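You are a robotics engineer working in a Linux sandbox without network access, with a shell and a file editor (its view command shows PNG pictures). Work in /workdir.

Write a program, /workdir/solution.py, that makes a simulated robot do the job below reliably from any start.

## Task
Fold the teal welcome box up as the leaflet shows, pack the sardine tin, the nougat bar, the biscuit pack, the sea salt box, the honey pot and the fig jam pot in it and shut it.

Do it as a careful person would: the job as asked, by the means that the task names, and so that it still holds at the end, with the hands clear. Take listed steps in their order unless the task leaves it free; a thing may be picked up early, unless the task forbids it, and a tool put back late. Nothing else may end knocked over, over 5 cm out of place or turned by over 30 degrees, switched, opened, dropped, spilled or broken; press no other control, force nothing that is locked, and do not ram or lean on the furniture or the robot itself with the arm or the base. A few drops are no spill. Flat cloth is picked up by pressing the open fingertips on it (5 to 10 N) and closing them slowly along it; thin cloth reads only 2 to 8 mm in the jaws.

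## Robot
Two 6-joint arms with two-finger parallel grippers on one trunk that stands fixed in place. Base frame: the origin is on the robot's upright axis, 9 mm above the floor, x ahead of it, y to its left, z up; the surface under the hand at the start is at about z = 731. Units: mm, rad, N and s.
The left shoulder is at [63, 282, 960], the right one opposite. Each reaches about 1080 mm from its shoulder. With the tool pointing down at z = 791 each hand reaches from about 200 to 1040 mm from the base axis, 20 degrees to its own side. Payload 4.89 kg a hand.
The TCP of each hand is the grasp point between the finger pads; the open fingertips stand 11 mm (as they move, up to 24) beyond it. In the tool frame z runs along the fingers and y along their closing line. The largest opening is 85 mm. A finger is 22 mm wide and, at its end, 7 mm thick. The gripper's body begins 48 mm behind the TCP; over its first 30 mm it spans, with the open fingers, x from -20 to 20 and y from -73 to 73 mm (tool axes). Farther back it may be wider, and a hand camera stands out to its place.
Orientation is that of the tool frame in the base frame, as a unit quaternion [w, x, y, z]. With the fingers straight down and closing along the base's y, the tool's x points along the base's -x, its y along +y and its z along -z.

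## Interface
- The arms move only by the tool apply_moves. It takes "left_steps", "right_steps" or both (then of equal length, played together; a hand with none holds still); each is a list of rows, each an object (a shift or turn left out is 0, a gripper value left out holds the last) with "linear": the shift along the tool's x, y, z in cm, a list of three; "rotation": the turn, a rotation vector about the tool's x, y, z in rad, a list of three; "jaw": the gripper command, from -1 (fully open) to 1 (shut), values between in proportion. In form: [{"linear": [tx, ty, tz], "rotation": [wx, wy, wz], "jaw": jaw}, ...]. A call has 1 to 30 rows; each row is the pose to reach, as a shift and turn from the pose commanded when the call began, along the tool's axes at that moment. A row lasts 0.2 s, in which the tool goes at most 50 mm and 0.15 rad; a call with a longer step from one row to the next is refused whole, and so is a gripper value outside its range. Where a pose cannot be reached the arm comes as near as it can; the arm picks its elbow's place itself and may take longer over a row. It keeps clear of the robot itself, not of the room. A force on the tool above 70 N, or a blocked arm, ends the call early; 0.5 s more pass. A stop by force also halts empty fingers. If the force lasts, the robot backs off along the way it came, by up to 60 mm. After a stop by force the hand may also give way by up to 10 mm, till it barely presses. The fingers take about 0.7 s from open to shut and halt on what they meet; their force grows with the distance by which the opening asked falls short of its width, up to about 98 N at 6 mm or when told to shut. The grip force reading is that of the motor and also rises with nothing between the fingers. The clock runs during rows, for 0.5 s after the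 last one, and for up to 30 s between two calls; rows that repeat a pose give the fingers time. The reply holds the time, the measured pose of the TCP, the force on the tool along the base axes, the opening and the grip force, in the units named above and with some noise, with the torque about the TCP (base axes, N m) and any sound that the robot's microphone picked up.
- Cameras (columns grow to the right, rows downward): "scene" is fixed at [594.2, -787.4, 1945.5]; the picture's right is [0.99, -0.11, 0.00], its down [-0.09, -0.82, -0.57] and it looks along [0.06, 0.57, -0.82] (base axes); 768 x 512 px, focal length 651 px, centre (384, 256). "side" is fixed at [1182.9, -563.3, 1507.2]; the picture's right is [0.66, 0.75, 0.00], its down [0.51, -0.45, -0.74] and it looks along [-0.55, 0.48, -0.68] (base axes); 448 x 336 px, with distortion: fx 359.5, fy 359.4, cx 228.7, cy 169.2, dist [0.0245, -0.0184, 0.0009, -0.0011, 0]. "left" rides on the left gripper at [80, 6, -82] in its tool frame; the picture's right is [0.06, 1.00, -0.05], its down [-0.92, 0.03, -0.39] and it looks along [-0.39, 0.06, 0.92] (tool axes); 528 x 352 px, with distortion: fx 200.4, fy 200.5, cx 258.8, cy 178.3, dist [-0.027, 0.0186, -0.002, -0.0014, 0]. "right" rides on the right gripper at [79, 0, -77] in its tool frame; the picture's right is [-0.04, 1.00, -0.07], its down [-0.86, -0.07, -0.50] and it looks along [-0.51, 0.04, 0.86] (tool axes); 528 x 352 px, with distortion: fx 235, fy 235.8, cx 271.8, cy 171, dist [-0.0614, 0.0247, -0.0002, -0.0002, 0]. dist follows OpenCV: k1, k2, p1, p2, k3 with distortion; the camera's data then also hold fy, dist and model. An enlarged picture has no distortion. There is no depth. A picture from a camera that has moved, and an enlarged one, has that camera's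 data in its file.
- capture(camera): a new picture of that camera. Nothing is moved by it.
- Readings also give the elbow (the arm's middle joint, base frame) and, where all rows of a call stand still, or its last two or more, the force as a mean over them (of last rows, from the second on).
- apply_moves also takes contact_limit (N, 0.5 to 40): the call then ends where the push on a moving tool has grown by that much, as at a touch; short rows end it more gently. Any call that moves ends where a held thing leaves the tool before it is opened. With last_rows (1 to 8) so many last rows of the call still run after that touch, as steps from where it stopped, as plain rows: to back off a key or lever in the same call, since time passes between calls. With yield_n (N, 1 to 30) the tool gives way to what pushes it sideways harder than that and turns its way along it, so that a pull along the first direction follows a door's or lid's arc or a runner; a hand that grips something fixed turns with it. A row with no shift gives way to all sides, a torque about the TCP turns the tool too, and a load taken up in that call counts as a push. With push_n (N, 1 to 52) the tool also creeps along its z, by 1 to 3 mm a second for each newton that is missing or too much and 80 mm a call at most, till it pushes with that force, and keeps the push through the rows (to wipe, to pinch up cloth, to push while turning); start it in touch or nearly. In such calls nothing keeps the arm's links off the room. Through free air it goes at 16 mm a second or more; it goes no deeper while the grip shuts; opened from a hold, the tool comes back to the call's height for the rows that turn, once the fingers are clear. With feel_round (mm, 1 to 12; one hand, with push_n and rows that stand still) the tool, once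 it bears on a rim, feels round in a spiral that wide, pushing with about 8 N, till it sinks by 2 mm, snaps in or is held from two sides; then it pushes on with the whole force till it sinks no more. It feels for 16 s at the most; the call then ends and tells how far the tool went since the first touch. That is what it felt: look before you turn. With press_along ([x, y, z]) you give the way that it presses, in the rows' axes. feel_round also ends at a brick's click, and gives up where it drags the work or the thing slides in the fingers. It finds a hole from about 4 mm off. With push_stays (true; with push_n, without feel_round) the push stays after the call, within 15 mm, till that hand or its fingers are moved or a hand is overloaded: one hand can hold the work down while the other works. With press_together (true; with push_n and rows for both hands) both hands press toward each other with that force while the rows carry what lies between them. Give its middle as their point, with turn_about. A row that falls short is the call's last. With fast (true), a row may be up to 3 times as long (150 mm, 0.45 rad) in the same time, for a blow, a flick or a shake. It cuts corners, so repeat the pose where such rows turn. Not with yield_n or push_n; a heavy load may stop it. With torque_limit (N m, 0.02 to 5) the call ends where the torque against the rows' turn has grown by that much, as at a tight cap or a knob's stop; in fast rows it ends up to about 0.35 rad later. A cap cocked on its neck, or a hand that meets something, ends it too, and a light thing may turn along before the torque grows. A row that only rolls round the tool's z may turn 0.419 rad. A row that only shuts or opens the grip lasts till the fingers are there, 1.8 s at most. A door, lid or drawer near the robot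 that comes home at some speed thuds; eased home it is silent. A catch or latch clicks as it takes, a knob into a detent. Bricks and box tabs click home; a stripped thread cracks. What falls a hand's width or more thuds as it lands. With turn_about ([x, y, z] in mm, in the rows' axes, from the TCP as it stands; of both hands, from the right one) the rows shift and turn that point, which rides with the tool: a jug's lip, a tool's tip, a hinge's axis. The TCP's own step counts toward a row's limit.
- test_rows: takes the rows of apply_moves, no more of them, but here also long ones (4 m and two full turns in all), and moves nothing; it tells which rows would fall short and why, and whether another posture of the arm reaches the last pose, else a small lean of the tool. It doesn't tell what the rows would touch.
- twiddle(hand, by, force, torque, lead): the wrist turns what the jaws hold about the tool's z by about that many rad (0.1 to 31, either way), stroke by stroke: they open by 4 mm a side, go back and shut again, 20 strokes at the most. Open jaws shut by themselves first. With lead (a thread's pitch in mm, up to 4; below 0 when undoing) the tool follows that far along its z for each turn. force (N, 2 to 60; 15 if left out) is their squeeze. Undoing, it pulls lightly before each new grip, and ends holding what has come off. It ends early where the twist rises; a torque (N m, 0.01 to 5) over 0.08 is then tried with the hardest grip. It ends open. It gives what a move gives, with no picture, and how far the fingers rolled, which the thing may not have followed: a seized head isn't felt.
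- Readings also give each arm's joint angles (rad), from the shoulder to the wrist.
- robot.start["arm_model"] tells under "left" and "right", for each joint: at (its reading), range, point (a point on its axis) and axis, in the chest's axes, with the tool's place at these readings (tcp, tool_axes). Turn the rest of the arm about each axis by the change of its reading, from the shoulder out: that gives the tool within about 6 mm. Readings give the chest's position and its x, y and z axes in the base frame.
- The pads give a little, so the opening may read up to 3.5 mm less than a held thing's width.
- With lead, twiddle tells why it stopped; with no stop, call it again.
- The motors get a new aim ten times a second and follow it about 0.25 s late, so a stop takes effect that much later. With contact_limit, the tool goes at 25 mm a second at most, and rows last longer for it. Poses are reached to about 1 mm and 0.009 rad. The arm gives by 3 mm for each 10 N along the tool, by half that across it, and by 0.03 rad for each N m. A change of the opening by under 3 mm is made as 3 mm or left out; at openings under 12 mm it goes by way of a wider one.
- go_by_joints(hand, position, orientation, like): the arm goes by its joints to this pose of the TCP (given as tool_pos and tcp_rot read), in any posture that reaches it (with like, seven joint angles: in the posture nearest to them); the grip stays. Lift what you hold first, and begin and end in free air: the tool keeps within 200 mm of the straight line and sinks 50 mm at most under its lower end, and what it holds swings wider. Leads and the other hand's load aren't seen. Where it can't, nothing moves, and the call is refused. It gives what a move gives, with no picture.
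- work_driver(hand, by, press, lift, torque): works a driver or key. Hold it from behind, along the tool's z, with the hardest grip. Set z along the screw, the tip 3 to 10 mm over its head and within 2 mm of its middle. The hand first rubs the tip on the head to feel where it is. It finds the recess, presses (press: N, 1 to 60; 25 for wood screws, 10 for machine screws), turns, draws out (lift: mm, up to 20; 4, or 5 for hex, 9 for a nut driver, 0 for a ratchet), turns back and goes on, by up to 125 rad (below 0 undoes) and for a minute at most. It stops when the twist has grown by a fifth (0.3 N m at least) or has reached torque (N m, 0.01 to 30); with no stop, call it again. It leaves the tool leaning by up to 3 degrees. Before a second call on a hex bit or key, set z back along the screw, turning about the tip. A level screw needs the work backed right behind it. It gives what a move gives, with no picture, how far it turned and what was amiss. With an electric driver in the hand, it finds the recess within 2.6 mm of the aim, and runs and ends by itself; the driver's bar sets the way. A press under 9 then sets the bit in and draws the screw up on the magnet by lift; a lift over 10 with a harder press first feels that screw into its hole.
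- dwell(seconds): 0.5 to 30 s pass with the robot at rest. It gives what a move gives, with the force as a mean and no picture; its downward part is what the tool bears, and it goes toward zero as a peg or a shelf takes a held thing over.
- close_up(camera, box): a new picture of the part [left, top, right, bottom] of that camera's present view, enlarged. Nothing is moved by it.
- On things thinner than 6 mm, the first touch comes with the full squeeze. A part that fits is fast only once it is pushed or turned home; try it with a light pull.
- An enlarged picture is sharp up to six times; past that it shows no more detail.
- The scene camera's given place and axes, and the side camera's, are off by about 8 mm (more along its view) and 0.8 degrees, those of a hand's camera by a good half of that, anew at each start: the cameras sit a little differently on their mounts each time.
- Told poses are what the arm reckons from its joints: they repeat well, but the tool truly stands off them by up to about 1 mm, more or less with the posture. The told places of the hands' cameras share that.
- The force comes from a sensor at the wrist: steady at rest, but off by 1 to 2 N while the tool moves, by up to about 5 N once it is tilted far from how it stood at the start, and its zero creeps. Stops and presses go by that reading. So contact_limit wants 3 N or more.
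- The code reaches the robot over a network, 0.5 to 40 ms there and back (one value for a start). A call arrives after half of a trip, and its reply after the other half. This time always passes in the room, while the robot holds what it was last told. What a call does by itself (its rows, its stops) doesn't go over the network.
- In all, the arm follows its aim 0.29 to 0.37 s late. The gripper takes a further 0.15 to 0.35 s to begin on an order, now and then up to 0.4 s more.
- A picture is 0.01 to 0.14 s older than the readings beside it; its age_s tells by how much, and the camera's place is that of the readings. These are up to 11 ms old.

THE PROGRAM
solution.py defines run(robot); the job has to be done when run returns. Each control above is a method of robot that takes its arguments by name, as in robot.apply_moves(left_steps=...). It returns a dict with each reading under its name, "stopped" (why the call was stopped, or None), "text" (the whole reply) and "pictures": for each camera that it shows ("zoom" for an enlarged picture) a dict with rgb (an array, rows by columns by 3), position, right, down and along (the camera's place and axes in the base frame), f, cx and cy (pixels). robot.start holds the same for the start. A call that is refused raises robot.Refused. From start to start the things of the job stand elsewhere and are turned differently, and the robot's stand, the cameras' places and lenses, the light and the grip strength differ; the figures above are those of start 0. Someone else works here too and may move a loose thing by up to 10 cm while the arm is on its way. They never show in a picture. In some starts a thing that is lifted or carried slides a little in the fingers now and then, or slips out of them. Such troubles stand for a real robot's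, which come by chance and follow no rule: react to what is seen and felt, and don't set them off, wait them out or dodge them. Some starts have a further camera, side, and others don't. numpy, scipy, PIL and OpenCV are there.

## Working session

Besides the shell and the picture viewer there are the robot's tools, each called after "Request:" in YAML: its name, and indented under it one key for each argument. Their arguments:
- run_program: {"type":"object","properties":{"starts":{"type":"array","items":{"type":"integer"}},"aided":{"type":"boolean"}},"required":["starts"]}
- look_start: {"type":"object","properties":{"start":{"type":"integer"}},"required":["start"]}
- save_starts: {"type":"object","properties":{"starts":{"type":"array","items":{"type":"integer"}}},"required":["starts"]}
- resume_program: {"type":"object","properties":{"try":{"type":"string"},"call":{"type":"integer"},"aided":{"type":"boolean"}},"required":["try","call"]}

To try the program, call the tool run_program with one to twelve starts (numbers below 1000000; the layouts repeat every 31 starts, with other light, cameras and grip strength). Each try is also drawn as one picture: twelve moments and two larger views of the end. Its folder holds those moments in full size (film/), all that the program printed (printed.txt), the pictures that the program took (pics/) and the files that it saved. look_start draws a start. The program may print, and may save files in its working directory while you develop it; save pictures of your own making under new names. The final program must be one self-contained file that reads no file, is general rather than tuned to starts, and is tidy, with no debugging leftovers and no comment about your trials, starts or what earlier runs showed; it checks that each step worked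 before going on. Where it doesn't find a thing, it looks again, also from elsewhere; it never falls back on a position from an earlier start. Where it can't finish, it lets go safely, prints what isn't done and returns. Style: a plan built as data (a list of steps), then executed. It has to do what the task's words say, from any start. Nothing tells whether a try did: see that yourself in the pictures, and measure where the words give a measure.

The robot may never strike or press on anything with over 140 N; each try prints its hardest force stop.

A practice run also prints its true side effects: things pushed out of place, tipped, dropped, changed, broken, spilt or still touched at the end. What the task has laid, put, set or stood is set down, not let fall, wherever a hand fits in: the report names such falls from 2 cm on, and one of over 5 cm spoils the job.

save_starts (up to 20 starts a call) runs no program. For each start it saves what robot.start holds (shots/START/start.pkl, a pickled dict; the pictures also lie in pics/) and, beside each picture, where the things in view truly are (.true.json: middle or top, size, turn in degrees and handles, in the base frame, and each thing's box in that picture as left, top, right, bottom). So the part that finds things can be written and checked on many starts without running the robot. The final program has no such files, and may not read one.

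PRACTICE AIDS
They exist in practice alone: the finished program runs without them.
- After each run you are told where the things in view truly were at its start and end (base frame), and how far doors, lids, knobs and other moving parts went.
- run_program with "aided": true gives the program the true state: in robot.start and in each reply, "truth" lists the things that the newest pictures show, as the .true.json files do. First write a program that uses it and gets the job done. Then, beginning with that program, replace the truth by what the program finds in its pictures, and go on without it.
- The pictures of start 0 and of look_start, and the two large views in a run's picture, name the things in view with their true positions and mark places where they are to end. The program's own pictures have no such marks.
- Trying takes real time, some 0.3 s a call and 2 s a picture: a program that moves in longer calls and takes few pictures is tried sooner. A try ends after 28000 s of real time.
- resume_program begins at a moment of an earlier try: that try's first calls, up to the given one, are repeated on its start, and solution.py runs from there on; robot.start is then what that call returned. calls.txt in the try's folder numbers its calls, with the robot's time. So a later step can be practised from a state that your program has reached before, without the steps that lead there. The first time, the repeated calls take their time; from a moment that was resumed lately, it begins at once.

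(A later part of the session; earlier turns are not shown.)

Request:
run_program:
  starts: [35,37,38,5,46,48,49,51,52,54,56,57]
  aided: true

```text
start 35: the program ran to its end; ended at 911 s after 502 calls; force stops 0; side effects: none; picture: runs/068_start35/film.png
truly, at the start (base frame, mm): teal welcome box middle [764.0, 84.0, 747.0], turned 171.0 degrees; sardine tin middle [898.0, -282.0, 757.0], turned 58.0 degrees; teal welcome box inside top [764.0, 83.0, 749.0], turned 171.0 degrees; nougat bar middle [664.0, 416.0, 757.0], turned 2.0 degrees; biscuit pack middle [985.0, -238.0, 761.0], turned 97.0 degrees; sea salt box middle [675.0, 497.0, 763.0], turned 66.0 degrees; honey pot middle [699.0, -348.0, 764.0], turned -169.0 degrees; fig jam pot middle [763.0, 455.0, 764.0], turned 164.0 degrees; teal welcome box right front ear middle [662.0, 214.0, 747.0], turned to -0.0 degrees (shut 90.0, open 0.0); teal welcome box inner wall middle [789.0, 249.0, 747.0], turned to -0.0 degrees (shut 90.0, open 0.0); tennis ball middle [873.0, 403.0, 783.0], turned -93.0 degrees; teal welcome box wall top middle [785.0, 222.0, 747.0], turned to -0.0 degrees (shut 90.0, open 0.0); teal welcome box front wall middle [781.0, 194.0, 747.0], turned to -0.0 degrees (shut 90.0, open 0.0); teal welcome box right side middle [644.0, 103.0, 747.0], turned to 0.0 degrees (shut 90.0, open 0.0); grey lost property dish middle [873.0, 403.0, 758.0], turned -93.0 degrees
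truly, at the end (base frame, mm): teal welcome box middle [749.0, 96.0, 747.0], turned 171.0 degrees; sardine tin middle [798.0, 121.0, 760.0], turned -9.0 degrees; teal welcome box inside top [749.0, 94.0, 749.0], turned 171.0 degrees; nougat bar middle [762.0, 31.0, 760.0], turned -9.0 degrees; biscuit pack middle [705.0, 136.0, 764.0], turned 171.0 degrees; sea salt box middle [688.0, 67.0, 766.0], turned 81.0 degrees; honey pot middle [801.0, 70.0, 767.0], turned -88.0 degrees; fig jam pot middle [744.0, 79.0, 767.0], turned 144.0 degrees; teal welcome box wall top middle [762.0, 178.0, 797.0], turned to 80.7 degrees (shut 90.0, open 0.0); tennis ball middle [873.0, 403.0, 783.0], turned -93.0 degrees; teal welcome box front wall middle [762.0, 181.0, 772.0], turned to 89.5 degrees (shut 90.0, open 0.0); teal welcome box lid flap middle [761.0, 171.0, 777.0], turned to 90.3 degrees (shut 90.0, open 0.0); teal welcome box inner wall middle [761.0, 174.0, 774.0], turned to 98.3 degrees (shut 90.0, open 0.0)
truly, parts that move: teal welcome box right front ear turns from 90 (shut) to 0 (open) degrees: -0 at the start, -59.8 to 113.8 on the way, 89.8 at the end; teal welcome box inner wall turns from 90 (shut) to 0 (open) degrees: -0 at the start, -0 to 109.4 on the way, 98.3 at the end; teal welcome box wall top turns from 90 (shut) to 0 (open) degrees: -0 at the start, -0 to 98.5 on the way, 80.7 at the end; teal welcome box front wall turns from 90 (shut) to 0 (open) degrees: -0 at the start, -0 to 90.6 on the way, 89.5 at the end; teal welcome box right side turns from 90 (shut) to 0 (open) degrees: 0 at the start, 0 to 156.1 on the way, 89.1 at the end; teal welcome box lid flap turns from 90 (shut) to 0 (open) degrees: 0 at the start, -1.2 to 117.2 on the way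, 90.3 at the end; teal welcome box right back ear turns from 90 (shut) to 0 (open) degrees: 0 at the start, -59.8 to 115.4 on the way, 88.6 at the end; teal welcome box back wall turns from 90 (shut) to 0 (open) degrees: -0 at the start, -0.1 to 90.6 on the way, 90.1 at the end
The box is folded, packed and shut.

start 37: the program ran to its end; ended at 926 s after 521 calls; force stops 0; side effects: none; picture: runs/068_start37/film.png
truly, at the start (base frame, mm): teal welcome box middle [718.0, 176.0, 736.0], turned -166.0 degrees; sardine tin middle [953.0, -217.0, 746.0], turned -134.0 degrees; teal welcome box inside top [718.0, 174.0, 737.0], turned -166.0 degrees; nougat bar middle [862.0, -396.0, 745.0], turned -3.0 degrees; biscuit pack middle [753.0, -229.0, 749.0], turned 75.0 degrees; sea salt box middle [709.0, 551.0, 752.0], turned -16.0 degrees; honey pot middle [631.0, 445.0, 752.0], turned -144.0 degrees; fig jam pot middle [579.0, 370.0, 752.0], turned -96.0 degrees; tennis ball middle [794.0, 468.0, 771.0], turned -131.0 degrees; teal welcome box inner wall middle [678.0, 338.0, 736.0], turned to -0.0 degrees (shut 90.0, open 0.0); teal welcome box wall top middle [685.0, 311.0, 736.0], turned to -0.0 degrees (shut 90.0, open 0.0); grey lost property dish middle [794.0, 468.0, 747.0], turned -131.0 degrees; teal welcome box right lid wing middle [662.0, -65.0, 736.0], turned to 0.0 degrees (shut 90.0, open 0.0); teal welcome box front wall middle [691.0, 284.0, 736.0], turned to -0.0 degrees (shut 90.0, open 0.0); teal welcome box lid flap middle [794.0, -134.0, 736.0], turned to 0.0 degrees (shut 90.0, open 0.0); teal welcome box left front ear middle [809.0, 314.0, 736.0], turned to -0.0 degrees (shut 90.0, open 0.0)
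truly, at the end (base frame, mm): teal welcome box middle [719.0, 174.0, 736.0], turned -166.0 degrees; sardine tin middle [755.0, 216.0, 749.0], turned -166.0 degrees; teal welcome box inside top [720.0, 172.0, 737.0], turned -166.0 degrees; nougat bar middle [757.0, 120.0, 748.0], turned 14.0 degrees; biscuit pack middle [667.0, 193.0, 752.0], turned 14.0 degrees; sea salt box middle [674.0, 124.0, 755.0], turned 14.0 degrees; honey pot middle [776.0, 169.0, 755.0], turned 141.0 degrees; fig jam pot middle [726.0, 157.0, 755.0], turned -108.0 degrees; teal welcome box wall top middle [700.0, 255.0, 786.0], turned to 80.6 degrees (shut 90.0, open 0.0); teal welcome box right front ear middle [634.0, 239.0, 761.0], turned to 89.6 degrees (shut 90.0, open 0.0); teal welcome box front wall middle [699.0, 258.0, 761.0], turned to 89.5 degrees (shut 90.0, open 0.0); teal welcome box lid flap middle [701.0, 248.0, 766.0], turned to 90.5 degrees (shut 90.0, open 0.0); teal welcome box inner wall middle [700.0, 252.0, 762.0], turned to 98.5 degrees (shut 90.0, open 0.0); tennis ball middle [794.0, 468.0, 771.0], turned -131.0 degrees; teal welcome box left front ear middle [765.0, 271.0, 761.0], turned to 89.6 degrees (shut 90.0, open 0.0); teal welcome box lid middle [720.0, 169.0, 785.0], turned to 89.7 degrees (shut 90.0, open 0.0)
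truly, parts that move: teal welcome box inner wall turns from 90 (shut) to 0 (open) degrees: -0 at the start, -0 to 109.5 on the way, 98.5 at the end; teal welcome box wall top turns from 90 (shut) to 0 (open) degrees: -0 at the start, -0 to 85.6 on the way, 80.6 at the end; teal welcome box right lid wing turns from 90 (shut) to 0 (open) degrees: 0 at the start, 0 to 104.3 on the way, 87.7 at the end; teal welcome box front wall turns from 90 (shut) to 0 (open) degrees: -0 at the start, -0 to 90.7 on the way, 89.5 at the end; teal welcome box lid flap turns from 90 (shut) to 0 (open) degrees: 0 at the start, -3.1 to 117.2 on the way, 90.5 at the end; teal welcome box left front ear turns from 90 (shut) to 0 (open) degrees: -0 at the start, -55 to 114.5 on the way, 89.6 at the end; teal welcome box right front ear turns from 90 (shut) to 0 (open) degrees: -0 at the start, -65.8 to 114.2 on the way, 89.6 at the end; teal welcome box right side turns from 90 (shut) to 0 (open) degrees: 0 at the start, 0 to 158 on the way, 89.1 at the end
The box is folded, packed and shut.

start 38: the program ran to its end; ended at 910 s after 523 calls; force stops 0; side effects: none; picture: runs/068_start38/film.png
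truly, at the start (base frame, mm): teal welcome box middle [767.0, 137.0, 751.0], turned -168.0 degrees; sardine tin middle [714.0, 361.0, 761.0], turned -15.0 degrees; teal welcome box inside top [768.0, 136.0, 752.0], turned -168.0 degrees; nougat bar middle [697.0, -356.0, 761.0], turned 28.0 degrees; biscuit pack middle [828.0, 496.0, 765.0], turned 28.0 degrees; sea salt box middle [921.0, -230.0, 765.0], turned -29.0 degrees; honey pot middle [837.0, -313.0, 769.0], turned 2.0 degrees; fig jam pot middle [877.0, 403.0, 769.0], turned 139.0 degrees
truly, at the end (base frame, mm): teal welcome box middle [770.0, 133.0, 751.0], turned -173.0 degrees; sardine tin middle [808.0, 169.0, 764.0], turned 6.0 degrees; teal welcome box inside top [771.0, 131.0, 752.0], turned -173.0 degrees; nougat bar middle [801.0, 74.0, 764.0], turned 7.0 degrees; biscuit pack middle [716.0, 160.0, 768.0], turned 7.0 degrees; sea salt box middle [720.0, 88.0, 768.0], turned 7.0 degrees; honey pot middle [827.0, 118.0, 772.0], turned 71.0 degrees; fig jam pot middle [768.0, 114.0, 772.0], turned 119.0 degrees; teal welcome box wall top middle [760.0, 215.0, 801.0], turned to 80.1 degrees (shut 90.0, open 0.0); teal welcome box right front ear middle [693.0, 207.0, 776.0], turned to 89.6 degrees (shut 90.0, open 0.0); teal welcome box front wall middle [760.0, 219.0, 776.0], turned to 89.5 degrees (shut 90.0, open 0.0); teal welcome box lid flap middle [761.0, 208.0, 779.0], turned to 90.0 degrees (shut 90.0, open 0.0); teal welcome box inner wall middle [761.0, 212.0, 777.0], turned to 99.0 degrees (shut 90.0, open 0.0)
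truly, parts that move: teal welcome box inner wall turns from 90 (shut) to 0 (open) degrees: -0 at the start, -0 to 110 on the way, 99 at the end; teal welcome box right front ear turns from 90 (shut) to 0 (open) degrees: -0 at the start, -68.3 to 112.2 on the way, 89.6 at the end; teal welcome box wall top turns from 90 (shut) to 0 (open) degrees: -0 at the start, -0 to 99 on the way, 80.1 at the end; teal welcome box front wall turns from 90 (shut) to 0 (open) degrees: -0 at the start, -0 to 90.8 on the way, 89.5 at the end; teal welcome box right side turns from 90 (shut) to 0 (open) degrees: 0 at the start, 0 to 158 on the way, 89.2 at the end; teal welcome box back wall turns from 90 (shut) to 0 (open) degrees: -0 at the start, -0.4 to 90.5 on the way, 90 at the end; teal welcome box right back ear turns from 90 (shut) to 0 (open) degrees: 0 at the start, -68.3 to 115.1 on the way, 88.4 at the end; teal welcome box left side turns from 90 (shut) to 0 (open) degrees: 0 at the start, 0 to 157.2 on the way, 88.8 at the end
The box is folded, packed and shut.

start 5: the program ran to its end; ended at 956 s after 531 calls; force stops 0; side effects: none; picture: runs/068_start5/film.png
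truly, at the start (base frame, mm): teal welcome box middle [798.0, 41.0, 742.0], turned 169.0 degrees; sardine tin middle [810.0, -365.0, 753.0], turned -141.0 degrees; teal welcome box inside top [797.0, 39.0, 744.0], turned 169.0 degrees; nougat bar middle [700.0, -348.0, 752.0], turned -55.0 degrees; biscuit pack middle [795.0, -507.0, 755.0], turned -29.0 degrees; sea salt box middle [732.0, 326.0, 759.0], turned -52.0 degrees; honey pot middle [947.0, 237.0, 761.0], turned 71.0 degrees; fig jam pot middle [739.0, 406.0, 761.0], turned 61.0 degrees; teal welcome box right lid wing middle [646.0, -153.0, 742.0], turned to 0.0 degrees (shut 90.0, open 0.0); teal welcome box lid flap middle [735.0, -272.0, 742.0], turned to 0.0 degrees (shut 90.0, open 0.0); teal welcome box lid middle [755.0, -172.0, 742.0], turned to 0.0 degrees (shut 90.0, open 0.0); teal welcome box right back ear middle [657.0, -44.0, 742.0], turned to 0.0 degrees (shut 90.0, open 0.0); teal welcome box back wall middle [776.0, -68.0, 742.0], turned to -0.0 degrees (shut 90.0, open 0.0); teal welcome box left lid wing middle [863.0, -197.0, 742.0], turned to 0.0 degrees (shut 90.0, open 0.0); teal welcome box right front ear middle [701.0, 175.0, 742.0], turned to -0.0 degrees (shut 90.0, open 0.0); teal welcome box right side middle [679.0, 65.0, 742.0], turned to 0.0 degrees (shut 90.0, open 0.0)
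truly, at the end (base frame, mm): teal welcome box middle [778.0, 45.0, 742.0], turned 149.0 degrees; sardine tin middle [829.0, 50.0, 756.0], turned 149.0 degrees; teal welcome box inside top [777.0, 43.0, 744.0], turned 149.0 degrees; nougat bar middle [768.0, -23.0, 755.0], turned -31.0 degrees; biscuit pack middle [752.0, 100.0, 758.0], turned -31.0 degrees; sea salt box middle [711.0, 41.0, 762.0], turned -31.0 degrees; honey pot middle [814.0, -1.0, 764.0], turned 145.0 degrees; fig jam pot middle [764.0, 29.0, 764.0], turned 62.0 degrees
truly, parts that move: teal welcome box right lid wing turns from 90 (shut) to 0 (open) degrees: 0 at the start, 0 to 103 on the way, 87.7 at the end; teal welcome box lid flap turns from 90 (shut) to 0 (open) degrees: 0 at the start, -1 to 115.7 on the way, 90.5 at the end; teal welcome box lid turns from 90 (shut) to 0 (open) degrees: 0 at the start, 0 to 89.7 on the way, 89.7 at the end; teal welcome box right back ear turns from 90 (shut) to 0 (open) degrees: 0 at the start, -61.1 to 116.4 on the way, 83.4 at the end; teal welcome box back wall turns from 90 (shut) to 0 (open) degrees: -0 at the start, -0 to 90.5 on the way, 90.3 at the end; teal welcome box left lid wing turns from 90 (shut) to 0 (open) degrees: 0 at the start, 0 to 105.8 on the way, 87.7 at the end; teal welcome box right front ear turns from 90 (shut) to 0 (open) degrees: -0 at the start, -61.1 to 111.5 on the way, 89.6 at the end; teal welcome box right side turns from 90 (shut) to 0 (open) degrees: 0 at the start, 0 to 156.7 on the way, 89.1 at the end
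The box is folded, packed and shut.

start 46: the program ran to its end; ended at 951 s after 514 calls; force stops 0; side effects: none; picture: runs/068_start46/film.png
truly, at the start (base frame, mm): teal welcome box middle [795.0, 68.0, 748.0], turned -174.0 degrees; sardine tin middle [704.0, 375.0, 757.0], turned 153.0 degrees; teal welcome box inside top [795.0, 66.0, 749.0], turned -174.0 degrees; nougat bar middle [676.0, 459.0, 757.0], turned 39.0 degrees; biscuit pack middle [864.0, -306.0, 761.0], turned 139.0 degrees; sea salt box middle [671.0, -268.0, 762.0], turned 60.0 degrees; honey pot middle [654.0, 295.0, 765.0], turned -164.0 degrees; fig jam pot middle [712.0, -417.0, 765.0], turned -1.0 degrees; teal welcome box right lid wing middle [708.0, -163.0, 748.0], turned to 0.0 degrees (shut 90.0, open 0.0); teal welcome box lid flap middle [829.0, -249.0, 748.0], turned to 0.0 degrees (shut 90.0, open 0.0); teal welcome box lid middle [819.0, -148.0, 748.0], turned to 0.0 degrees (shut 90.0, open 0.0); teal welcome box right back ear middle [687.0, -55.0, 748.0], turned to 0.0 degrees (shut 90.0, open 0.0); teal welcome box right front ear middle [663.0, 167.0, 748.0], turned to -0.0 degrees (shut 90.0, open 0.0); teal welcome box back wall middle [807.0, -43.0, 748.0], turned to -0.0 degrees (shut 90.0, open 0.0); teal welcome box left lid wing middle [929.0, -140.0, 748.0], turned to 0.0 degrees (shut 90.0, open 0.0); teal welcome box inner wall middle [777.0, 233.0, 748.0], turned to -0.0 degrees (shut 90.0, open 0.0)
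truly, at the end (base frame, mm): teal welcome box middle [766.0, 67.0, 748.0], turned -175.0 degrees; sardine tin middle [808.0, 104.0, 760.0], turned -175.0 degrees; teal welcome box inside top [766.0, 65.0, 749.0], turned -175.0 degrees; nougat bar middle [795.0, 10.0, 760.0], turned 5.0 degrees; sea salt box middle [712.0, 24.0, 765.0], turned 7.0 degrees; honey pot middle [823.0, 57.0, 768.0], turned 117.0 degrees; teal welcome box wall top middle [758.0, 150.0, 797.0], turned to 80.7 degrees (shut 90.0, open 0.0); teal welcome box right front ear middle [690.0, 144.0, 773.0], turned to 89.6 degrees (shut 90.0, open 0.0)
truly, parts that move: teal welcome box right lid wing turns from 90 (shut) to 0 (open) degrees: 0 at the start, 0 to 101.6 on the way, 87.7 at the end; teal welcome box lid flap turns from 90 (shut) to 0 (open) degrees: 0 at the start, -1.3 to 116.5 on the way, 90.1 at the end; teal welcome box lid turns from 90 (shut) to 0 (open) degrees: 0 at the start, 0 to 90 on the way, 90 at the end; teal welcome box right back ear turns from 90 (shut) to 0 (open) degrees: 0 at the start, -69.9 to 115.1 on the way, 83.4 at the end; teal welcome box right front ear turns from 90 (shut) to 0 (open) degrees: -0 at the start, -69.9 to 112.7 on the way, 89.6 at the end; teal welcome box back wall turns from 90 (shut) to 0 (open) degrees: -0 at the start, -0.1 to 90.5 on the way, 90 at the end; teal welcome box left lid wing turns from 90 (shut) to 0 (open) degrees: 0 at the start, 0 to 107.3 on the way, 87.7 at the end; teal welcome box inner wall turns from 90 (shut) to 0 (open) degrees: -0 at the start, -0 to 109.7 on the way, 98.4 at the end
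The box is folded, packed and shut.

start 48: the program ran to its end; ended at 879 s after 480 calls; force stops 0; side effects: none; picture: runs/068_start48/film.png
truly, at the start (base frame, mm): teal welcome box middle [778.0, 126.0, 744.0], turned -176.0 degrees; sardine tin middle [900.0, 379.0, 754.0], turned -19.0 degrees; teal welcome box inside top [778.0, 125.0, 745.0], turned -176.0 degrees; nougat bar middle [718.0, -267.0, 752.0], turned 80.0 degrees; biscuit pack middle [827.0, -394.0, 757.0], turned -50.0 degrees; sea salt box middle [851.0, -319.0, 759.0], turned -31.0 degrees; honey pot middle [679.0, 403.0, 761.0], turned -87.0 degrees; fig jam pot middle [810.0, 518.0, 761.0], turned -12.0 degrees; teal welcome box right front ear middle [649.0, 229.0, 744.0], turned to -0.0 degrees (shut 90.0, open 0.0); teal welcome box inner wall middle [765.0, 292.0, 744.0], turned to -0.0 degrees (shut 90.0, open 0.0); teal welcome box right lid wing middle [684.0, -102.0, 744.0], turned to 0.0 degrees (shut 90.0, open 0.0); teal welcome box wall top middle [767.0, 265.0, 744.0], turned to -0.0 degrees (shut 90.0, open 0.0); teal welcome box front wall middle [769.0, 237.0, 744.0], turned to -0.0 degrees (shut 90.0, open 0.0); teal welcome box right side middle [657.0, 117.0, 744.0], turned to 0.0 degrees (shut 90.0, open 0.0); teal welcome box right back ear middle [666.0, 7.0, 744.0], turned to 0.0 degrees (shut 90.0, open 0.0); teal welcome box left front ear middle [890.0, 248.0, 744.0], turned to -0.0 degrees (shut 90.0, open 0.0)
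truly, at the end (base frame, mm): teal welcome box middle [778.0, 131.0, 744.0], turned -176.0 degrees; sardine tin middle [817.0, 165.0, 757.0], turned 4.0 degrees; teal welcome box inside top [779.0, 129.0, 745.0], turned -176.0 degrees; nougat bar middle [807.0, 77.0, 755.0], turned 10.0 degrees; biscuit pack middle [728.0, 159.0, 760.0], turned 5.0 degrees; sea salt box middle [727.0, 90.0, 762.0], turned 4.0 degrees; honey pot middle [834.0, 119.0, 764.0], turned -176.0 degrees; fig jam pot middle [777.0, 113.0, 764.0], turned -25.0 degrees; teal welcome box right front ear middle [705.0, 209.0, 769.0], turned to 89.6 degrees (shut 90.0, open 0.0); teal welcome box wall top middle [772.0, 214.0, 793.0], turned to 81.1 degrees (shut 90.0, open 0.0); teal welcome box front wall middle [772.0, 217.0, 768.0], turned to 89.5 degrees (shut 90.0, open 0.0); teal welcome box lid flap middle [773.0, 207.0, 772.0], turned to 89.9 degrees (shut 90.0, open 0.0); teal welcome box inner wall middle [772.0, 210.0, 770.0], turned to 98.0 degrees (shut 90.0, open 0.0); teal welcome box right lid wing middle [686.0, 122.0, 773.0], turned to 87.7 degrees (shut 90.0, open 0.0)
truly, parts that move: teal welcome box right front ear turns from 90 (shut) to 0 (open) degrees: -0 at the start, -69.1 to 112.2 on the way, 89.6 at the end; teal welcome box inner wall turns from 90 (shut) to 0 (open) degrees: -0 at the start, -0 to 109.3 on the way, 98 at the end; teal welcome box right lid wing turns from 90 (shut) to 0 (open) degrees: 0 at the start, 0 to 101 on the way, 87.7 at the end; teal welcome box wall top turns from 90 (shut) to 0 (open) degrees: -0 at the start, -0 to 97.9 on the way, 81.1 at the end; teal welcome box front wall turns from 90 (shut) to 0 (open) degrees: -0 at the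 start, -0 to 90.6 on the way, 89.5 at the end; teal welcome box right side turns from 90 (shut) to 0 (open) degrees: 0 at the start, 0 to 159.2 on the way, 89.2 at the end; teal welcome box right back ear turns from 90 (shut) to 0 (open) degrees: 0 at the start, -69.1 to 116.3 on the way, 88.4 at the end; teal welcome box left front ear turns from 90 (shut) to 0 (open) degrees: -0 at the start, -66.4 to 115.2 on the way, 89.6 at the end
The box is folded, packed and shut.

start 49: the program ran to its end; ended at 857 s after 482 calls; force stops 0; side effects: none; picture: runs/068_start49/film.png
truly, at the start (base frame, mm): teal welcome box middle [778.0, 163.0, 739.0], turned 160.0 degrees; sardine tin middle [844.0, -202.0, 749.0], turned -151.0 degrees; teal welcome box inside top [777.0, 161.0, 740.0], turned 160.0 degrees; nougat bar middle [731.0, -438.0, 747.0], turned -45.0 degrees; biscuit pack middle [868.0, 479.0, 752.0], turned 99.0 degrees; sea salt box middle [721.0, -284.0, 754.0], turned 38.0 degrees; honey pot middle [675.0, 384.0, 755.0], turned -97.0 degrees; fig jam pot middle [692.0, 474.0, 755.0], turned -155.0 degrees; teal welcome box lid flap middle [670.0, -138.0, 739.0], turned to 0.0 degrees (shut 90.0, open 0.0); teal welcome box lid middle [705.0, -42.0, 739.0], turned to 0.0 degrees (shut 90.0, open 0.0); teal welcome box left lid wing middle [808.0, -82.0, 739.0], turned to 0.0 degrees (shut 90.0, open 0.0); teal welcome box right lid wing middle [599.0, -8.0, 739.0], turned to 0.0 degrees (shut 90.0, open 0.0); teal welcome box right front ear middle [702.0, 309.0, 739.0], turned to -0.0 degrees (shut 90.0, open 0.0); teal welcome box right side middle [664.0, 203.0, 739.0], turned to 0.0 degrees (shut 90.0, open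 0.0); teal welcome box back wall middle [740.0, 58.0, 739.0], turned to -0.0 degrees (shut 90.0, open 0.0); teal welcome box left back ear middle [854.0, 18.0, 739.0], turned to 0.0 degrees (shut 90.0, open 0.0)
truly, at the end (base frame, mm): teal welcome box middle [750.0, 149.0, 739.0], turned 161.0 degrees; sardine tin middle [801.0, 164.0, 752.0], turned 161.0 degrees; teal welcome box inside top [749.0, 147.0, 740.0], turned 161.0 degrees; nougat bar middle [753.0, 82.0, 750.0], turned -19.0 degrees; biscuit pack middle [713.0, 197.0, 755.0], turned 161.0 degrees; sea salt box middle [684.0, 131.0, 757.0], turned -19.0 degrees; honey pot middle [795.0, 113.0, 758.0], turned 157.0 degrees; fig jam pot middle [740.0, 132.0, 758.0], turned -114.0 degrees; teal welcome box right front ear middle [713.0, 250.0, 764.0], turned to 89.6 degrees (shut 90.0, open 0.0); teal welcome box wall top middle [777.0, 228.0, 788.0], turned to 80.7 degrees (shut 90.0, open 0.0); teal welcome box right lid wing middle [661.0, 176.0, 769.0], turned to 87.7 degrees (shut 90.0, open 0.0); teal welcome box right side middle [658.0, 181.0, 763.0], turned to 89.2 degrees (shut 90.0, open 0.0); teal welcome box lid flap middle [774.0, 220.0, 769.0], turned to 87.4 degrees (shut 90.0, open 0.0); teal welcome box front wall middle [778.0, 231.0, 763.0], turned to 89.5 degrees (shut 90.0, open 0.0); teal welcome box inner wall middle [776.0, 224.0, 765.0], turned to 98.3 degrees (shut 90.0, open 0.0); teal welcome box lid middle [747.0, 142.0, 788.0], turned to 92.2 degrees (shut 90.0, open 0.0)
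truly, parts that move: teal welcome box lid flap turns from 90 (shut) to 0 (open) degrees: 0 at the start, -1.1 to 116.7 on the way, 87.4 at the end; teal welcome box lid turns from 90 (shut) to 0 (open) degrees: 0 at the start, -2.3 to 92.2 on the way, 92.2 at the end; teal welcome box left lid wing turns from 90 (shut) to 0 (open) degrees: 0 at the start, 0 to 106.3 on the way, 87.7 at the end; teal welcome box right lid wing turns from 90 (shut) to 0 (open) degrees: 0 at the start, 0 to 99.5 on the way, 87.7 at the end; teal welcome box right front ear turns from 90 (shut) to 0 (open) degrees: -0 at the start, -60.4 to 111.7 on the way, 89.6 at the end; teal welcome box right side turns from 90 (shut) to 0 (open) degrees: 0 at the start, 0 to 156.4 on the way, 89.2 at the end; teal welcome box back wall turns from 90 (shut) to 0 (open) degrees: -0 at the start, -0 to 90.5 on the way, 87.4 at the end; teal welcome box left back ear turns from 90 (shut) to 0 (open) degrees: 0 at the start, -43.9 to 115.4 on the way, 88.8 at the end
The box is folded, packed and shut.

start 51: the program ran to its end; ended at 861 s after 473 calls; force stops 0; side effects: none; picture: runs/068_start51/film.png
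truly, at the start (base frame, mm): teal welcome box middle [779.0, 130.0, 741.0], turned -166.0 degrees; sardine tin middle [790.0, 516.0, 750.0], turned -79.0 degrees; teal welcome box inside top [779.0, 129.0, 742.0], turned -166.0 degrees; nougat bar middle [793.0, -280.0, 751.0], turned 115.0 degrees; biscuit pack middle [639.0, 468.0, 754.0], turned 64.0 degrees; sea salt box middle [968.0, -224.0, 755.0], turned -113.0 degrees; honey pot middle [1062.0, -92.0, 758.0], turned 160.0 degrees; fig jam pot middle [769.0, 602.0, 758.0], turned 131.0 degrees; teal welcome box right lid wing middle [725.0, -110.0, 741.0], turned to 0.0 degrees (shut 90.0, open 0.0); teal welcome box right back ear middle [689.0, -6.0, 741.0], turned to 0.0 degrees (shut 90.0, open 0.0); teal welcome box lid middle [832.0, -80.0, 741.0], turned to 0.0 degrees (shut 90.0, open 0.0); teal welcome box lid flap middle [856.0, -179.0, 741.0], turned to 0.0 degrees (shut 90.0, open 0.0); teal welcome box right side middle [662.0, 101.0, 741.0], turned to 0.0 degrees (shut 90.0, open 0.0); teal welcome box inner wall middle [739.0, 292.0, 741.0], turned to -0.0 degrees (shut 90.0, open 0.0); teal welcome box back wall middle [806.0, 22.0, 741.0], turned to -0.0 degrees (shut 90.0, open 0.0); teal welcome box wall top middle [745.0, 265.0, 741.0], turned to -0.0 degrees (shut 90.0, open 0.0)
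truly, at the end (base frame, mm): teal welcome box middle [754.0, 119.0, 741.0], turned -164.0 degrees; sardine tin middle [779.0, 172.0, 753.0], turned 20.0 degrees; teal welcome box inside top [754.0, 117.0, 742.0], turned -164.0 degrees; nougat bar middle [793.0, 81.0, 754.0], turned -155.0 degrees; sea salt box middle [712.0, 69.0, 758.0], turned -74.0 degrees; honey pot middle [807.0, 131.0, 761.0], turned -154.0 degrees; fig jam pot middle [754.0, 107.0, 761.0], turned 103.0 degrees; teal welcome box wall top middle [730.0, 199.0, 790.0], turned to 80.8 degrees (shut 90.0, open 0.0); teal welcome box front wall middle [729.0, 202.0, 765.0], turned to 89.5 degrees (shut 90.0, open 0.0); teal welcome box lid flap middle [732.0, 191.0, 770.0], turned to 87.2 degrees (shut 90.0, open 0.0); teal welcome box inner wall middle [731.0, 195.0, 767.0], turned to 98.3 degrees (shut 90.0, open 0.0); teal welcome box left front ear middle [795.0, 218.0, 766.0], turned to 89.6 degrees (shut 90.0, open 0.0)
truly, parts that move: teal welcome box right lid wing turns from 90 (shut) to 0 (open) degrees: 0 at the start, 0 to 101.3 on the way, 87.7 at the end; teal welcome box right back ear turns from 90 (shut) to 0 (open) degrees: 0 at the start, -59.8 to 115.9 on the way, 88.7 at the end; teal welcome box lid turns from 90 (shut) to 0 (open) degrees: 0 at the start, -1 to 92.5 on the way, 92.5 at the end; teal welcome box lid flap turns from 90 (shut) to 0 (open) degrees: 0 at the start, -1.4 to 116.8 on the way, 87.2 at the end; teal welcome box right side turns from 90 (shut) to 0 (open) degrees: 0 at the start, 0 to 156.1 on the way, 89.2 at the end; teal welcome box inner wall turns from 90 (shut) to 0 (open) degrees: -0 at the start, -0 to 109.6 on the way, 98.3 at the end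; teal welcome box back wall turns from 90 (shut) to 0 (open) degrees: -0 at the start, -0.3 to 90.5 on the way, 87.4 at the end; teal welcome box wall top turns from 90 (shut) to 0 (open) degrees: -0 at the start, -0 to 98.6 on the way, 80.8 at the end
Trying again: the card has caught on something.
The box is folded, packed and shut.

start 52: the program ran to its end; ended at 851 s after 469 calls; force stops 0; side effects: none; picture: runs/068_start52/film.png
truly, at the start (base frame, mm): teal welcome box middle [785.0, 39.0, 740.0], turned 150.0 degrees; sardine tin middle [863.0, 371.0, 750.0], turned 117.0 degrees; teal welcome box inside top [784.0, 38.0, 741.0], turned 150.0 degrees; nougat bar middle [879.0, -450.0, 749.0], turned 178.0 degrees; biscuit pack middle [663.0, -371.0, 753.0], turned -5.0 degrees; sea salt box middle [781.0, 419.0, 754.0], turned 139.0 degrees; honey pot middle [679.0, 305.0, 756.0], turned -38.0 degrees; fig jam pot middle [869.0, -340.0, 756.0], turned 39.0 degrees; teal welcome box left lid wing middle [771.0, -207.0, 740.0], turned to 0.0 degrees (shut 90.0, open 0.0); teal welcome box lid flap middle [625.0, -237.0, 740.0], turned to 0.0 degrees (shut 90.0, open 0.0); teal welcome box right side middle [680.0, 100.0, 740.0], turned to 0.0 degrees (shut 90.0, open 0.0); teal welcome box right front ear middle [737.0, 197.0, 740.0], turned to -0.0 degrees (shut 90.0, open 0.0); teal welcome box lid middle [676.0, -149.0, 740.0], turned to 0.0 degrees (shut 90.0, open 0.0); teal welcome box right back ear middle [625.0, 4.0, 740.0], turned to 0.0 degrees (shut 90.0, open 0.0); teal welcome box left back ear middle [834.0, -117.0, 740.0], turned to 0.0 degrees (shut 90.0, open 0.0); teal welcome box front wall middle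 [841.0, 135.0, 740.0], turned to -0.0 degrees (shut 90.0, open 0.0)
truly, at the end (base frame, mm): teal welcome box middle [778.0, 29.0, 740.0], turned 150.0 degrees; sardine tin middle [828.0, 36.0, 753.0], turned 150.0 degrees; teal welcome box inside top [777.0, 27.0, 741.0], turned 150.0 degrees; biscuit pack middle [751.0, 83.0, 756.0], turned -30.0 degrees; sea salt box middle [712.0, 24.0, 757.0], turned 150.0 degrees; honey pot middle [813.0, -13.0, 759.0], turned 24.0 degrees
truly, parts that move: teal welcome box left lid wing turns from 90 (shut) to 0 (open) degrees: 0 at the start, 0 to 108.7 on the way, 89.5 at the end; teal welcome box lid flap turns from 90 (shut) to 0 (open) degrees: 0 at the start, -2.6 to 115.2 on the way, 87.1 at the end; teal welcome box right side turns from 90 (shut) to 0 (open) degrees: 0 at the start, 0 to 158.1 on the way, 89.2 at the end; teal welcome box right front ear turns from 90 (shut) to 0 (open) degrees: -0 at the start, -68.7 to 114.8 on the way, 89.6 at the end; teal welcome box lid turns from 90 (shut) to 0 (open) degrees: 0 at the start, -0.1 to 92.6 on the way, 92.6 at the end; teal welcome box right back ear turns from 90 (shut) to 0 (open) degrees: 0 at the start, -68.7 to 115.4 on the way, 88.5 at the end; teal welcome box left back ear turns from 90 (shut) to 0 (open) degrees: 0 at the start, -68.6 to 115.4 on the way, 84.2 at the end; teal welcome box front wall turns from 90 (shut) to 0 (open) degrees: -0 at the start, -0 to 90.8 on the way, 89.5 at the end
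The box is folded, packed and shut.

start 54: the program ran to its end; ended at 1065 s after 594 calls; force stops 0; side effects: none; picture: runs/068_start54/film.png
truly, at the start (base frame, mm): teal welcome box middle [792.0, 16.0, 751.0], turned -169.0 degrees; sardine tin middle [656.0, 371.0, 761.0], turned 58.0 degrees; teal welcome box inside top [792.0, 15.0, 753.0], turned -169.0 degrees; nougat bar middle [767.0, -368.0, 761.0], turned -54.0 degrees; biscuit pack middle [986.0, -459.0, 766.0], turned -98.0 degrees; sea salt box middle [925.0, -393.0, 768.0], turned -116.0 degrees; honey pot middle [577.0, 401.0, 769.0], turned -11.0 degrees; fig jam pot middle [634.0, 196.0, 769.0], turned 41.0 degrees; teal welcome box inner wall middle [761.0, 180.0, 751.0], turned to -0.0 degrees (shut 90.0, open 0.0); teal welcome box right front ear middle [652.0, 105.0, 751.0], turned to -0.0 degrees (shut 90.0, open 0.0); teal welcome box wall top middle [766.0, 153.0, 751.0], turned to -0.0 degrees (shut 90.0, open 0.0); teal welcome box front wall middle [771.0, 126.0, 751.0], turned to -0.0 degrees (shut 90.0, open 0.0); teal welcome box right side middle [672.0, -6.0, 751.0], turned to 0.0 degrees (shut 90.0, open 0.0); teal welcome box left front ear middle [890.0, 149.0, 751.0], turned to -0.0 degrees (shut 90.0, open 0.0); tennis ball middle [956.0, 342.0, 787.0], turned -95.0 degrees; teal welcome box left side middle [911.0, 39.0, 751.0], turned to 0.0 degrees (shut 90.0, open 0.0)
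truly, at the end (base frame, mm): teal welcome box middle [774.0, 30.0, 751.0], turned -161.0 degrees; sardine tin middle [802.0, 73.0, 764.0], turned 18.0 degrees; teal welcome box inside top [774.0, 28.0, 753.0], turned -161.0 degrees; nougat bar middle [816.0, -21.0, 764.0], turned 18.0 degrees; biscuit pack middle [718.0, 45.0, 769.0], turned 18.0 degrees; sea salt box middle [732.0, -24.0, 771.0], turned -72.0 degrees; honey pot middle [832.0, 29.0, 772.0], turned -77.0 degrees; fig jam pot middle [777.0, 11.0, 772.0], turned -2.0 degrees
truly, parts that move: teal welcome box inner wall turns from 90 (shut) to 0 (open) degrees: -0 at the start, -0 to 109.5 on the way, 98.2 at the end; teal welcome box right front ear turns from 90 (shut) to 0 (open) degrees: -0 at the start, -65.7 to 113.1 on the way, 89.6 at the end; teal welcome box wall top turns from 90 (shut) to 0 (open) degrees: -0 at the start, -0 to 98.6 on the way, 80.8 at the end; teal welcome box front wall turns from 90 (shut) to 0 (open) degrees: -0 at the start, -0 to 90.7 on the way, 89.5 at the end; teal welcome box right side turns from 90 (shut) to 0 (open) degrees: 0 at the start, 0 to 157.8 on the way, 89.4 at the end; teal welcome box left front ear turns from 90 (shut) to 0 (open) degrees: -0 at the start, -56.5 to 114.3 on the way, 89.6 at the end; teal welcome box left side turns from 90 (shut) to 0 (open) degrees: 0 at the start, 0 to 155 on the way, 89.8 at the end; teal welcome box right lid wing turns from 90 (shut) to 0 (open) degrees: 0 at the start, 0 to 104.9 on the way, 87.8 at the end
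The box is folded, packed and shut.

start 56: the program ran to its end; ended at 908 s after 508 calls; force stops 0; side effects: none; picture: runs/068_start56/film.png
truly, at the start (base frame, mm): teal welcome box middle [707.0, 32.0, 732.0], turned -176.0 degrees; sardine tin middle [760.0, -360.0, 741.0], turned -141.0 degrees; teal welcome box inside top [707.0, 30.0, 734.0], turned -176.0 degrees; nougat bar middle [767.0, 297.0, 741.0], turned -6.0 degrees; biscuit pack middle [797.0, 452.0, 745.0], turned -113.0 degrees; sea salt box middle [1085.0, -361.0, 748.0], turned 103.0 degrees; honey pot middle [634.0, 328.0, 748.0], turned 140.0 degrees; fig jam pot middle [984.0, -231.0, 748.0], turned 126.0 degrees; teal welcome box right front ear middle [578.0, 135.0, 732.0], turned to -0.0 degrees (shut 90.0, open 0.0); teal welcome box right lid wing middle [613.0, -197.0, 732.0], turned to 0.0 degrees (shut 90.0, open 0.0); teal welcome box inner wall middle [695.0, 198.0, 732.0], turned to -0.0 degrees (shut 90.0, open 0.0); teal welcome box wall top middle [697.0, 170.0, 732.0], turned to -0.0 degrees (shut 90.0, open 0.0); teal welcome box lid middle [724.0, -185.0, 732.0], turned to 0.0 degrees (shut 90.0, open 0.0); teal welcome box lid flap middle [731.0, -286.0, 732.0], turned to 0.0 degrees (shut 90.0, open 0.0); teal welcome box front wall middle [699.0, 143.0, 732.0], turned to -0.0 degrees (shut 90.0, open 0.0); teal welcome box right side middle [586.0, 22.0, 732.0], turned to 0.0 degrees (shut 90.0, open 0.0)
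truly, at the end (base frame, mm): teal welcome box middle [710.0, 27.0, 732.0], turned -172.0 degrees; sardine tin middle [749.0, 65.0, 744.0], turned -172.0 degrees; nougat bar middle [741.0, -29.0, 744.0], turned 8.0 degrees; biscuit pack middle [654.0, 54.0, 748.0], turned -171.0 degrees; sea salt box middle [663.0, -19.0, 751.0], turned -82.0 degrees; honey pot middle [768.0, 14.0, 751.0], turned 59.0 degrees; fig jam pot middle [710.0, 9.0, 751.0], turned 159.0 degrees; teal welcome box wall top middle [698.0, 109.0, 782.0], turned to 81.0 degrees (shut 90.0, open 0.0)
truly, parts that move: teal welcome box right front ear turns from 90 (shut) to 0 (open) degrees: -0 at the start, -66.2 to 97.1 on the way, 89.6 at the end; teal welcome box right lid wing turns from 90 (shut) to 0 (open) degrees: 0 at the start, 0 to 102.5 on the way, 87.7 at the end; teal welcome box inner wall turns from 90 (shut) to 0 (open) degrees: -0 at the start, -0 to 110.1 on the way, 98.1 at the end; teal welcome box wall top turns from 90 (shut) to 0 (open) degrees: -0 at the start, -0 to 97.5 on the way, 81 at the end; teal welcome box lid turns from 90 (shut) to 0 (open) degrees: 0 at the start, -1.2 to 92.3 on the way, 92.3 at the end; teal welcome box lid flap turns from 90 (shut) to 0 (open) degrees: 0 at the start, -1 to 116.4 on the way, 87.3 at the end; teal welcome box front wall turns from 90 (shut) to 0 (open) degrees: -0 at the start, -0 to 90.8 on the way, 89.5 at the end; teal welcome box right side turns from 90 (shut) to 0 (open) degrees: 0 at the start, 0 to 158 on the way, 89.2 at the end
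The box is folded, packed and shut.

start 57: the program ran to its end; ended at 867 s after 497 calls; force stops 0; side effects: none; picture: runs/068_start57/film.png
truly, at the start (base frame, mm): teal welcome box middle [768.0, 155.0, 749.0], turned -167.0 degrees; sardine tin middle [589.0, 590.0, 758.0], turned 2.0 degrees; teal welcome box inside top [768.0, 154.0, 751.0], turned -167.0 degrees; nougat bar middle [713.0, -276.0, 760.0], turned 22.0 degrees; biscuit pack middle [804.0, -240.0, 763.0], turned -159.0 degrees; sea salt box middle [715.0, 479.0, 765.0], turned -158.0 degrees; honey pot middle [560.0, 445.0, 767.0], turned -102.0 degrees; fig jam pot middle [659.0, -150.0, 767.0], turned 64.0 degrees; teal welcome box right front ear middle [624.0, 236.0, 749.0], turned to -0.0 degrees (shut 90.0, open 0.0); teal welcome box inner wall middle [729.0, 317.0, 749.0], turned to -0.0 degrees (shut 90.0, open 0.0); teal welcome box wall top middle [735.0, 291.0, 749.0], turned to -0.0 degrees (shut 90.0, open 0.0); teal welcome box front wall middle [742.0, 264.0, 749.0], turned to -0.0 degrees (shut 90.0, open 0.0); teal welcome box right back ear middle [676.0, 19.0, 749.0], turned to 0.0 degrees (shut 90.0, open 0.0); teal welcome box right lid wing middle [711.0, -85.0, 749.0], turned to 0.0 degrees (shut 90.0, open 0.0); teal welcome box right side middle [650.0, 127.0, 749.0], turned to 0.0 degrees (shut 90.0, open 0.0); teal welcome box left front ear middle [859.0, 293.0, 749.0], turned to -0.0 degrees (shut 90.0, open 0.0)
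truly, at the end (base frame, mm): teal welcome box middle [737.0, 161.0, 749.0], turned -163.0 degrees; teal welcome box inside top [737.0, 160.0, 751.0], turned -163.0 degrees; nougat bar middle [777.0, 111.0, 763.0], turned 18.0 degrees; biscuit pack middle [679.0, 177.0, 766.0], turned -163.0 degrees; honey pot middle [795.0, 161.0, 770.0], turned -178.0 degrees; fig jam pot middle [741.0, 141.0, 770.0], turned 111.0 degrees; teal welcome box wall top middle [712.0, 241.0, 799.0], turned to 83.5 degrees (shut 90.0, open 0.0); teal welcome box right front ear middle [648.0, 221.0, 774.0], turned to 89.6 degrees (shut 90.0, open 0.0); teal welcome box front wall middle [711.0, 244.0, 774.0], turned to 89.4 degrees (shut 90.0, open 0.0); teal welcome box inner wall middle [713.0, 237.0, 775.0], turned to 95.6 degrees (shut 90.0, open 0.0); teal welcome box lid flap middle [714.0, 233.0, 777.0], turned to 86.6 degrees (shut 90.0, open 0.0); teal welcome box left front ear middle [776.0, 261.0, 774.0], turned to 89.6 degrees (shut 90.0, open 0.0); teal welcome box lid middle [739.0, 154.0, 798.0], turned to 93.0 degrees (shut 90.0, open 0.0); teal welcome box right lid wing middle [649.0, 130.0, 779.0], turned to 87.8 degrees (shut 90.0, open 0.0); teal welcome box right side middle [644.0, 133.0, 774.0], turned to 89.7 degrees (shut 90.0, open 0.0); tennis ball middle [880.0, 466.0, 784.0], turned 1.0 degrees
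truly, parts that move: teal welcome box right front ear turns from 90 (shut) to 0 (open) degrees: -0 at the start, -70.2 to 113.7 on the way, 89.6 at the end; teal welcome box inner wall turns from 90 (shut) to 0 (open) degrees: -0 at the start, -0 to 109.3 on the way, 95.6 at the end; teal welcome box wall top turns from 90 (shut) to 0 (open) degrees: -0 at the start, -0 to 98.6 on the way, 83.5 at the end; teal welcome box front wall turns from 90 (shut) to 0 (open) degrees: -0 at the start, -0 to 90.7 on the way, 89.4 at the end; teal welcome box right back ear turns from 90 (shut) to 0 (open) degrees: 0 at the start, -70.2 to 116.2 on the way, 85.1 at the end; teal welcome box right lid wing turns from 90 (shut) to 0 (open) degrees: 0 at the start, 0 to 103.6 on the way, 87.8 at the end; teal welcome box right side turns from 90 (shut) to 0 (open) degrees: 0 at the start, 0 to 159.4 on the way, 89.7 at the end; teal welcome box left front ear turns from 90 (shut) to 0 (open) degrees: -0 at the start, -68.4 to 113.7 on the way, 89.6 at the end
The box is folded, packed and shut.
```

```bash
cd /workdir; for d in runs/068_*; do echo $d $(grep '^c' $d/full.txt | tail -2 | head -1 | cut -c1-220); done; grep '^c' runs/068_start51/full.txt | cut -c1-200 | tail -12; cat dev/lg.sh
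```

```text
runs/068_start35 c477 t906 shut_lid lid=93/90 flap=90/90 | FW90 WT81 IW98 lid90 flap90 FFE90 NS89 nearW88 e1,3,-0
runs/068_start37 c496 t923 shut_lid lid=93/90 flap=90/90 | FW90 WT81 IW98 lid90 flap90 NS89 NFE90 nearW88 e1,1,-0
runs/068_start38 c498 t906 shut_lid lid=98/90 flap=90/90 | FW90 WT80 IW99 lid90 flap90 NS89 NFE90 nearW88 e-1,2,-0
runs/068_start46 c489 t947 shut_lid lid=98/90 flap=90/90 | FW90 WT81 IW98 lid90 flap90 NS89 NFE90 nearW88 e-1,-0,0
runs/068_start48 c455 t876 shut_lid lid=92/90 flap=90/90 | FW90 WT81 IW98 lid90 flap90 NS89 NFE90 nearW88 e1,3,0
runs/068_start49 c457 t852 shut_lid lid=98/92 flap=90/87 | FW90 WT81 IW98 lid92 flap87 NS89 NFE90 nearW88 e-1,1,0
runs/068_start5 c506 t951 shut_lid lid=97/90 flap=90/90 | FW90 WT81 IW98 lid90 flap90 NS89 NFE90 nearW88 e-1,2,-0
runs/068_start51 c439 t858 shut_lid lid=98/92 flap=90/87 | FW90 WT81 IW98 lid92 flap87 FFE90 NS89 nearW88 e-2,1,0
runs/068_start52 c444 t846 shut_lid lid=93/93 flap=90/87 | FW90 WT81 IW98 lid93 flap87 NS89 NFE90 nearW88 e2,-0,-0
runs/068_start54 c569 t1061 shut_lid lid=98/92 flap=90/87 | FW90 WT81 IW98 lid92 flap87 NS89 NFE90 nearW88 e-0,1,-0
runs/068_start56 c483 t904 shut_lid lid=98/92 flap=90/87 | FW90 WT81 IW98 lid92 flap87 NS89 NFE90 nearW88 e-1,2,-0
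runs/068_start57 c472 t864 shut_lid lid=98/93 flap=90/87 | FW89 WT84 IW96 lid93 flap87 NS90 NFE90 nearW88 e-1,1,0
c167 t349 take_lid   | FW90 WT81 IW98 lid20 FFE90 NS89 NFE90 e0,-5,0
c181 t368 far wing farW=84/86 | BW68 lid21 FS89 farW86 NBE88 e1,-6,0
c189 t387 near wing nearW~90/86 | WT81 IW98 BW70 lid20 farW86 NS89 nearW86 e2,-8,0
c197 t416 fold_flap  BW=28/? lid=5/? flap=56/58 | FW90 WT81 IW98 flap58 FS89 FFE90 NS89 NFE90 e0,1,0
c214 t470 pack sardine tin  | [-39 -36   3] y0 t0 e-1,0,0
c250 t528 pack nougat bar  | [-24  62   3] y0 t0 e-1,1,1
c285 t582 pack biscuit pack  | [ 50 -32   3] y0 t0 e-1,0,0
c320 t640 pack sea salt box  | [55 38  3] y0 t0 e-0,1,0
c353 t702 pack honey pot  | [-54  19   3] y10 t0 e-1,0,-0
c390 t777 pack fig jam pot  | [ 4 18  3] y-4 t0 e-0,-0,-1
c439 t858 shut_lid  lid=98/92 flap=90/87 | FW90 WT81 IW98 lid92 flap87 FFE90 NS89 nearW88 e-2,1,0
c471 t858 push_back   | FW90 WT81 IW98 lid92 flap87 FFE90 NS89 nearW88 e-2,1,0
#!/bin/bash
# lg.sh dir 'step' n [sed range]: compact move log
grep "STEP $2" -A$3 /workdir/runs/$1/full.txt | sed -E 's/stops so far.* N stopped/STOP/; s/stops so far.* N//; s/\(the readings.*//; s/ e \[[^]]*\]//; s/ (FW|WT|IW|FS|NS|FFE|NFE|FBE|NBE|farW|nearW|flap)-?[0-9]+//g; s/([0-9])\.[0-9]?([] ])/\1\2/g; s/ +/ /g; s/\[ /[/g; s/ \]/]/g; s/ t[0-9]+//' | cut -c1-130 | sed -n "${4:-1,\$}p"
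```

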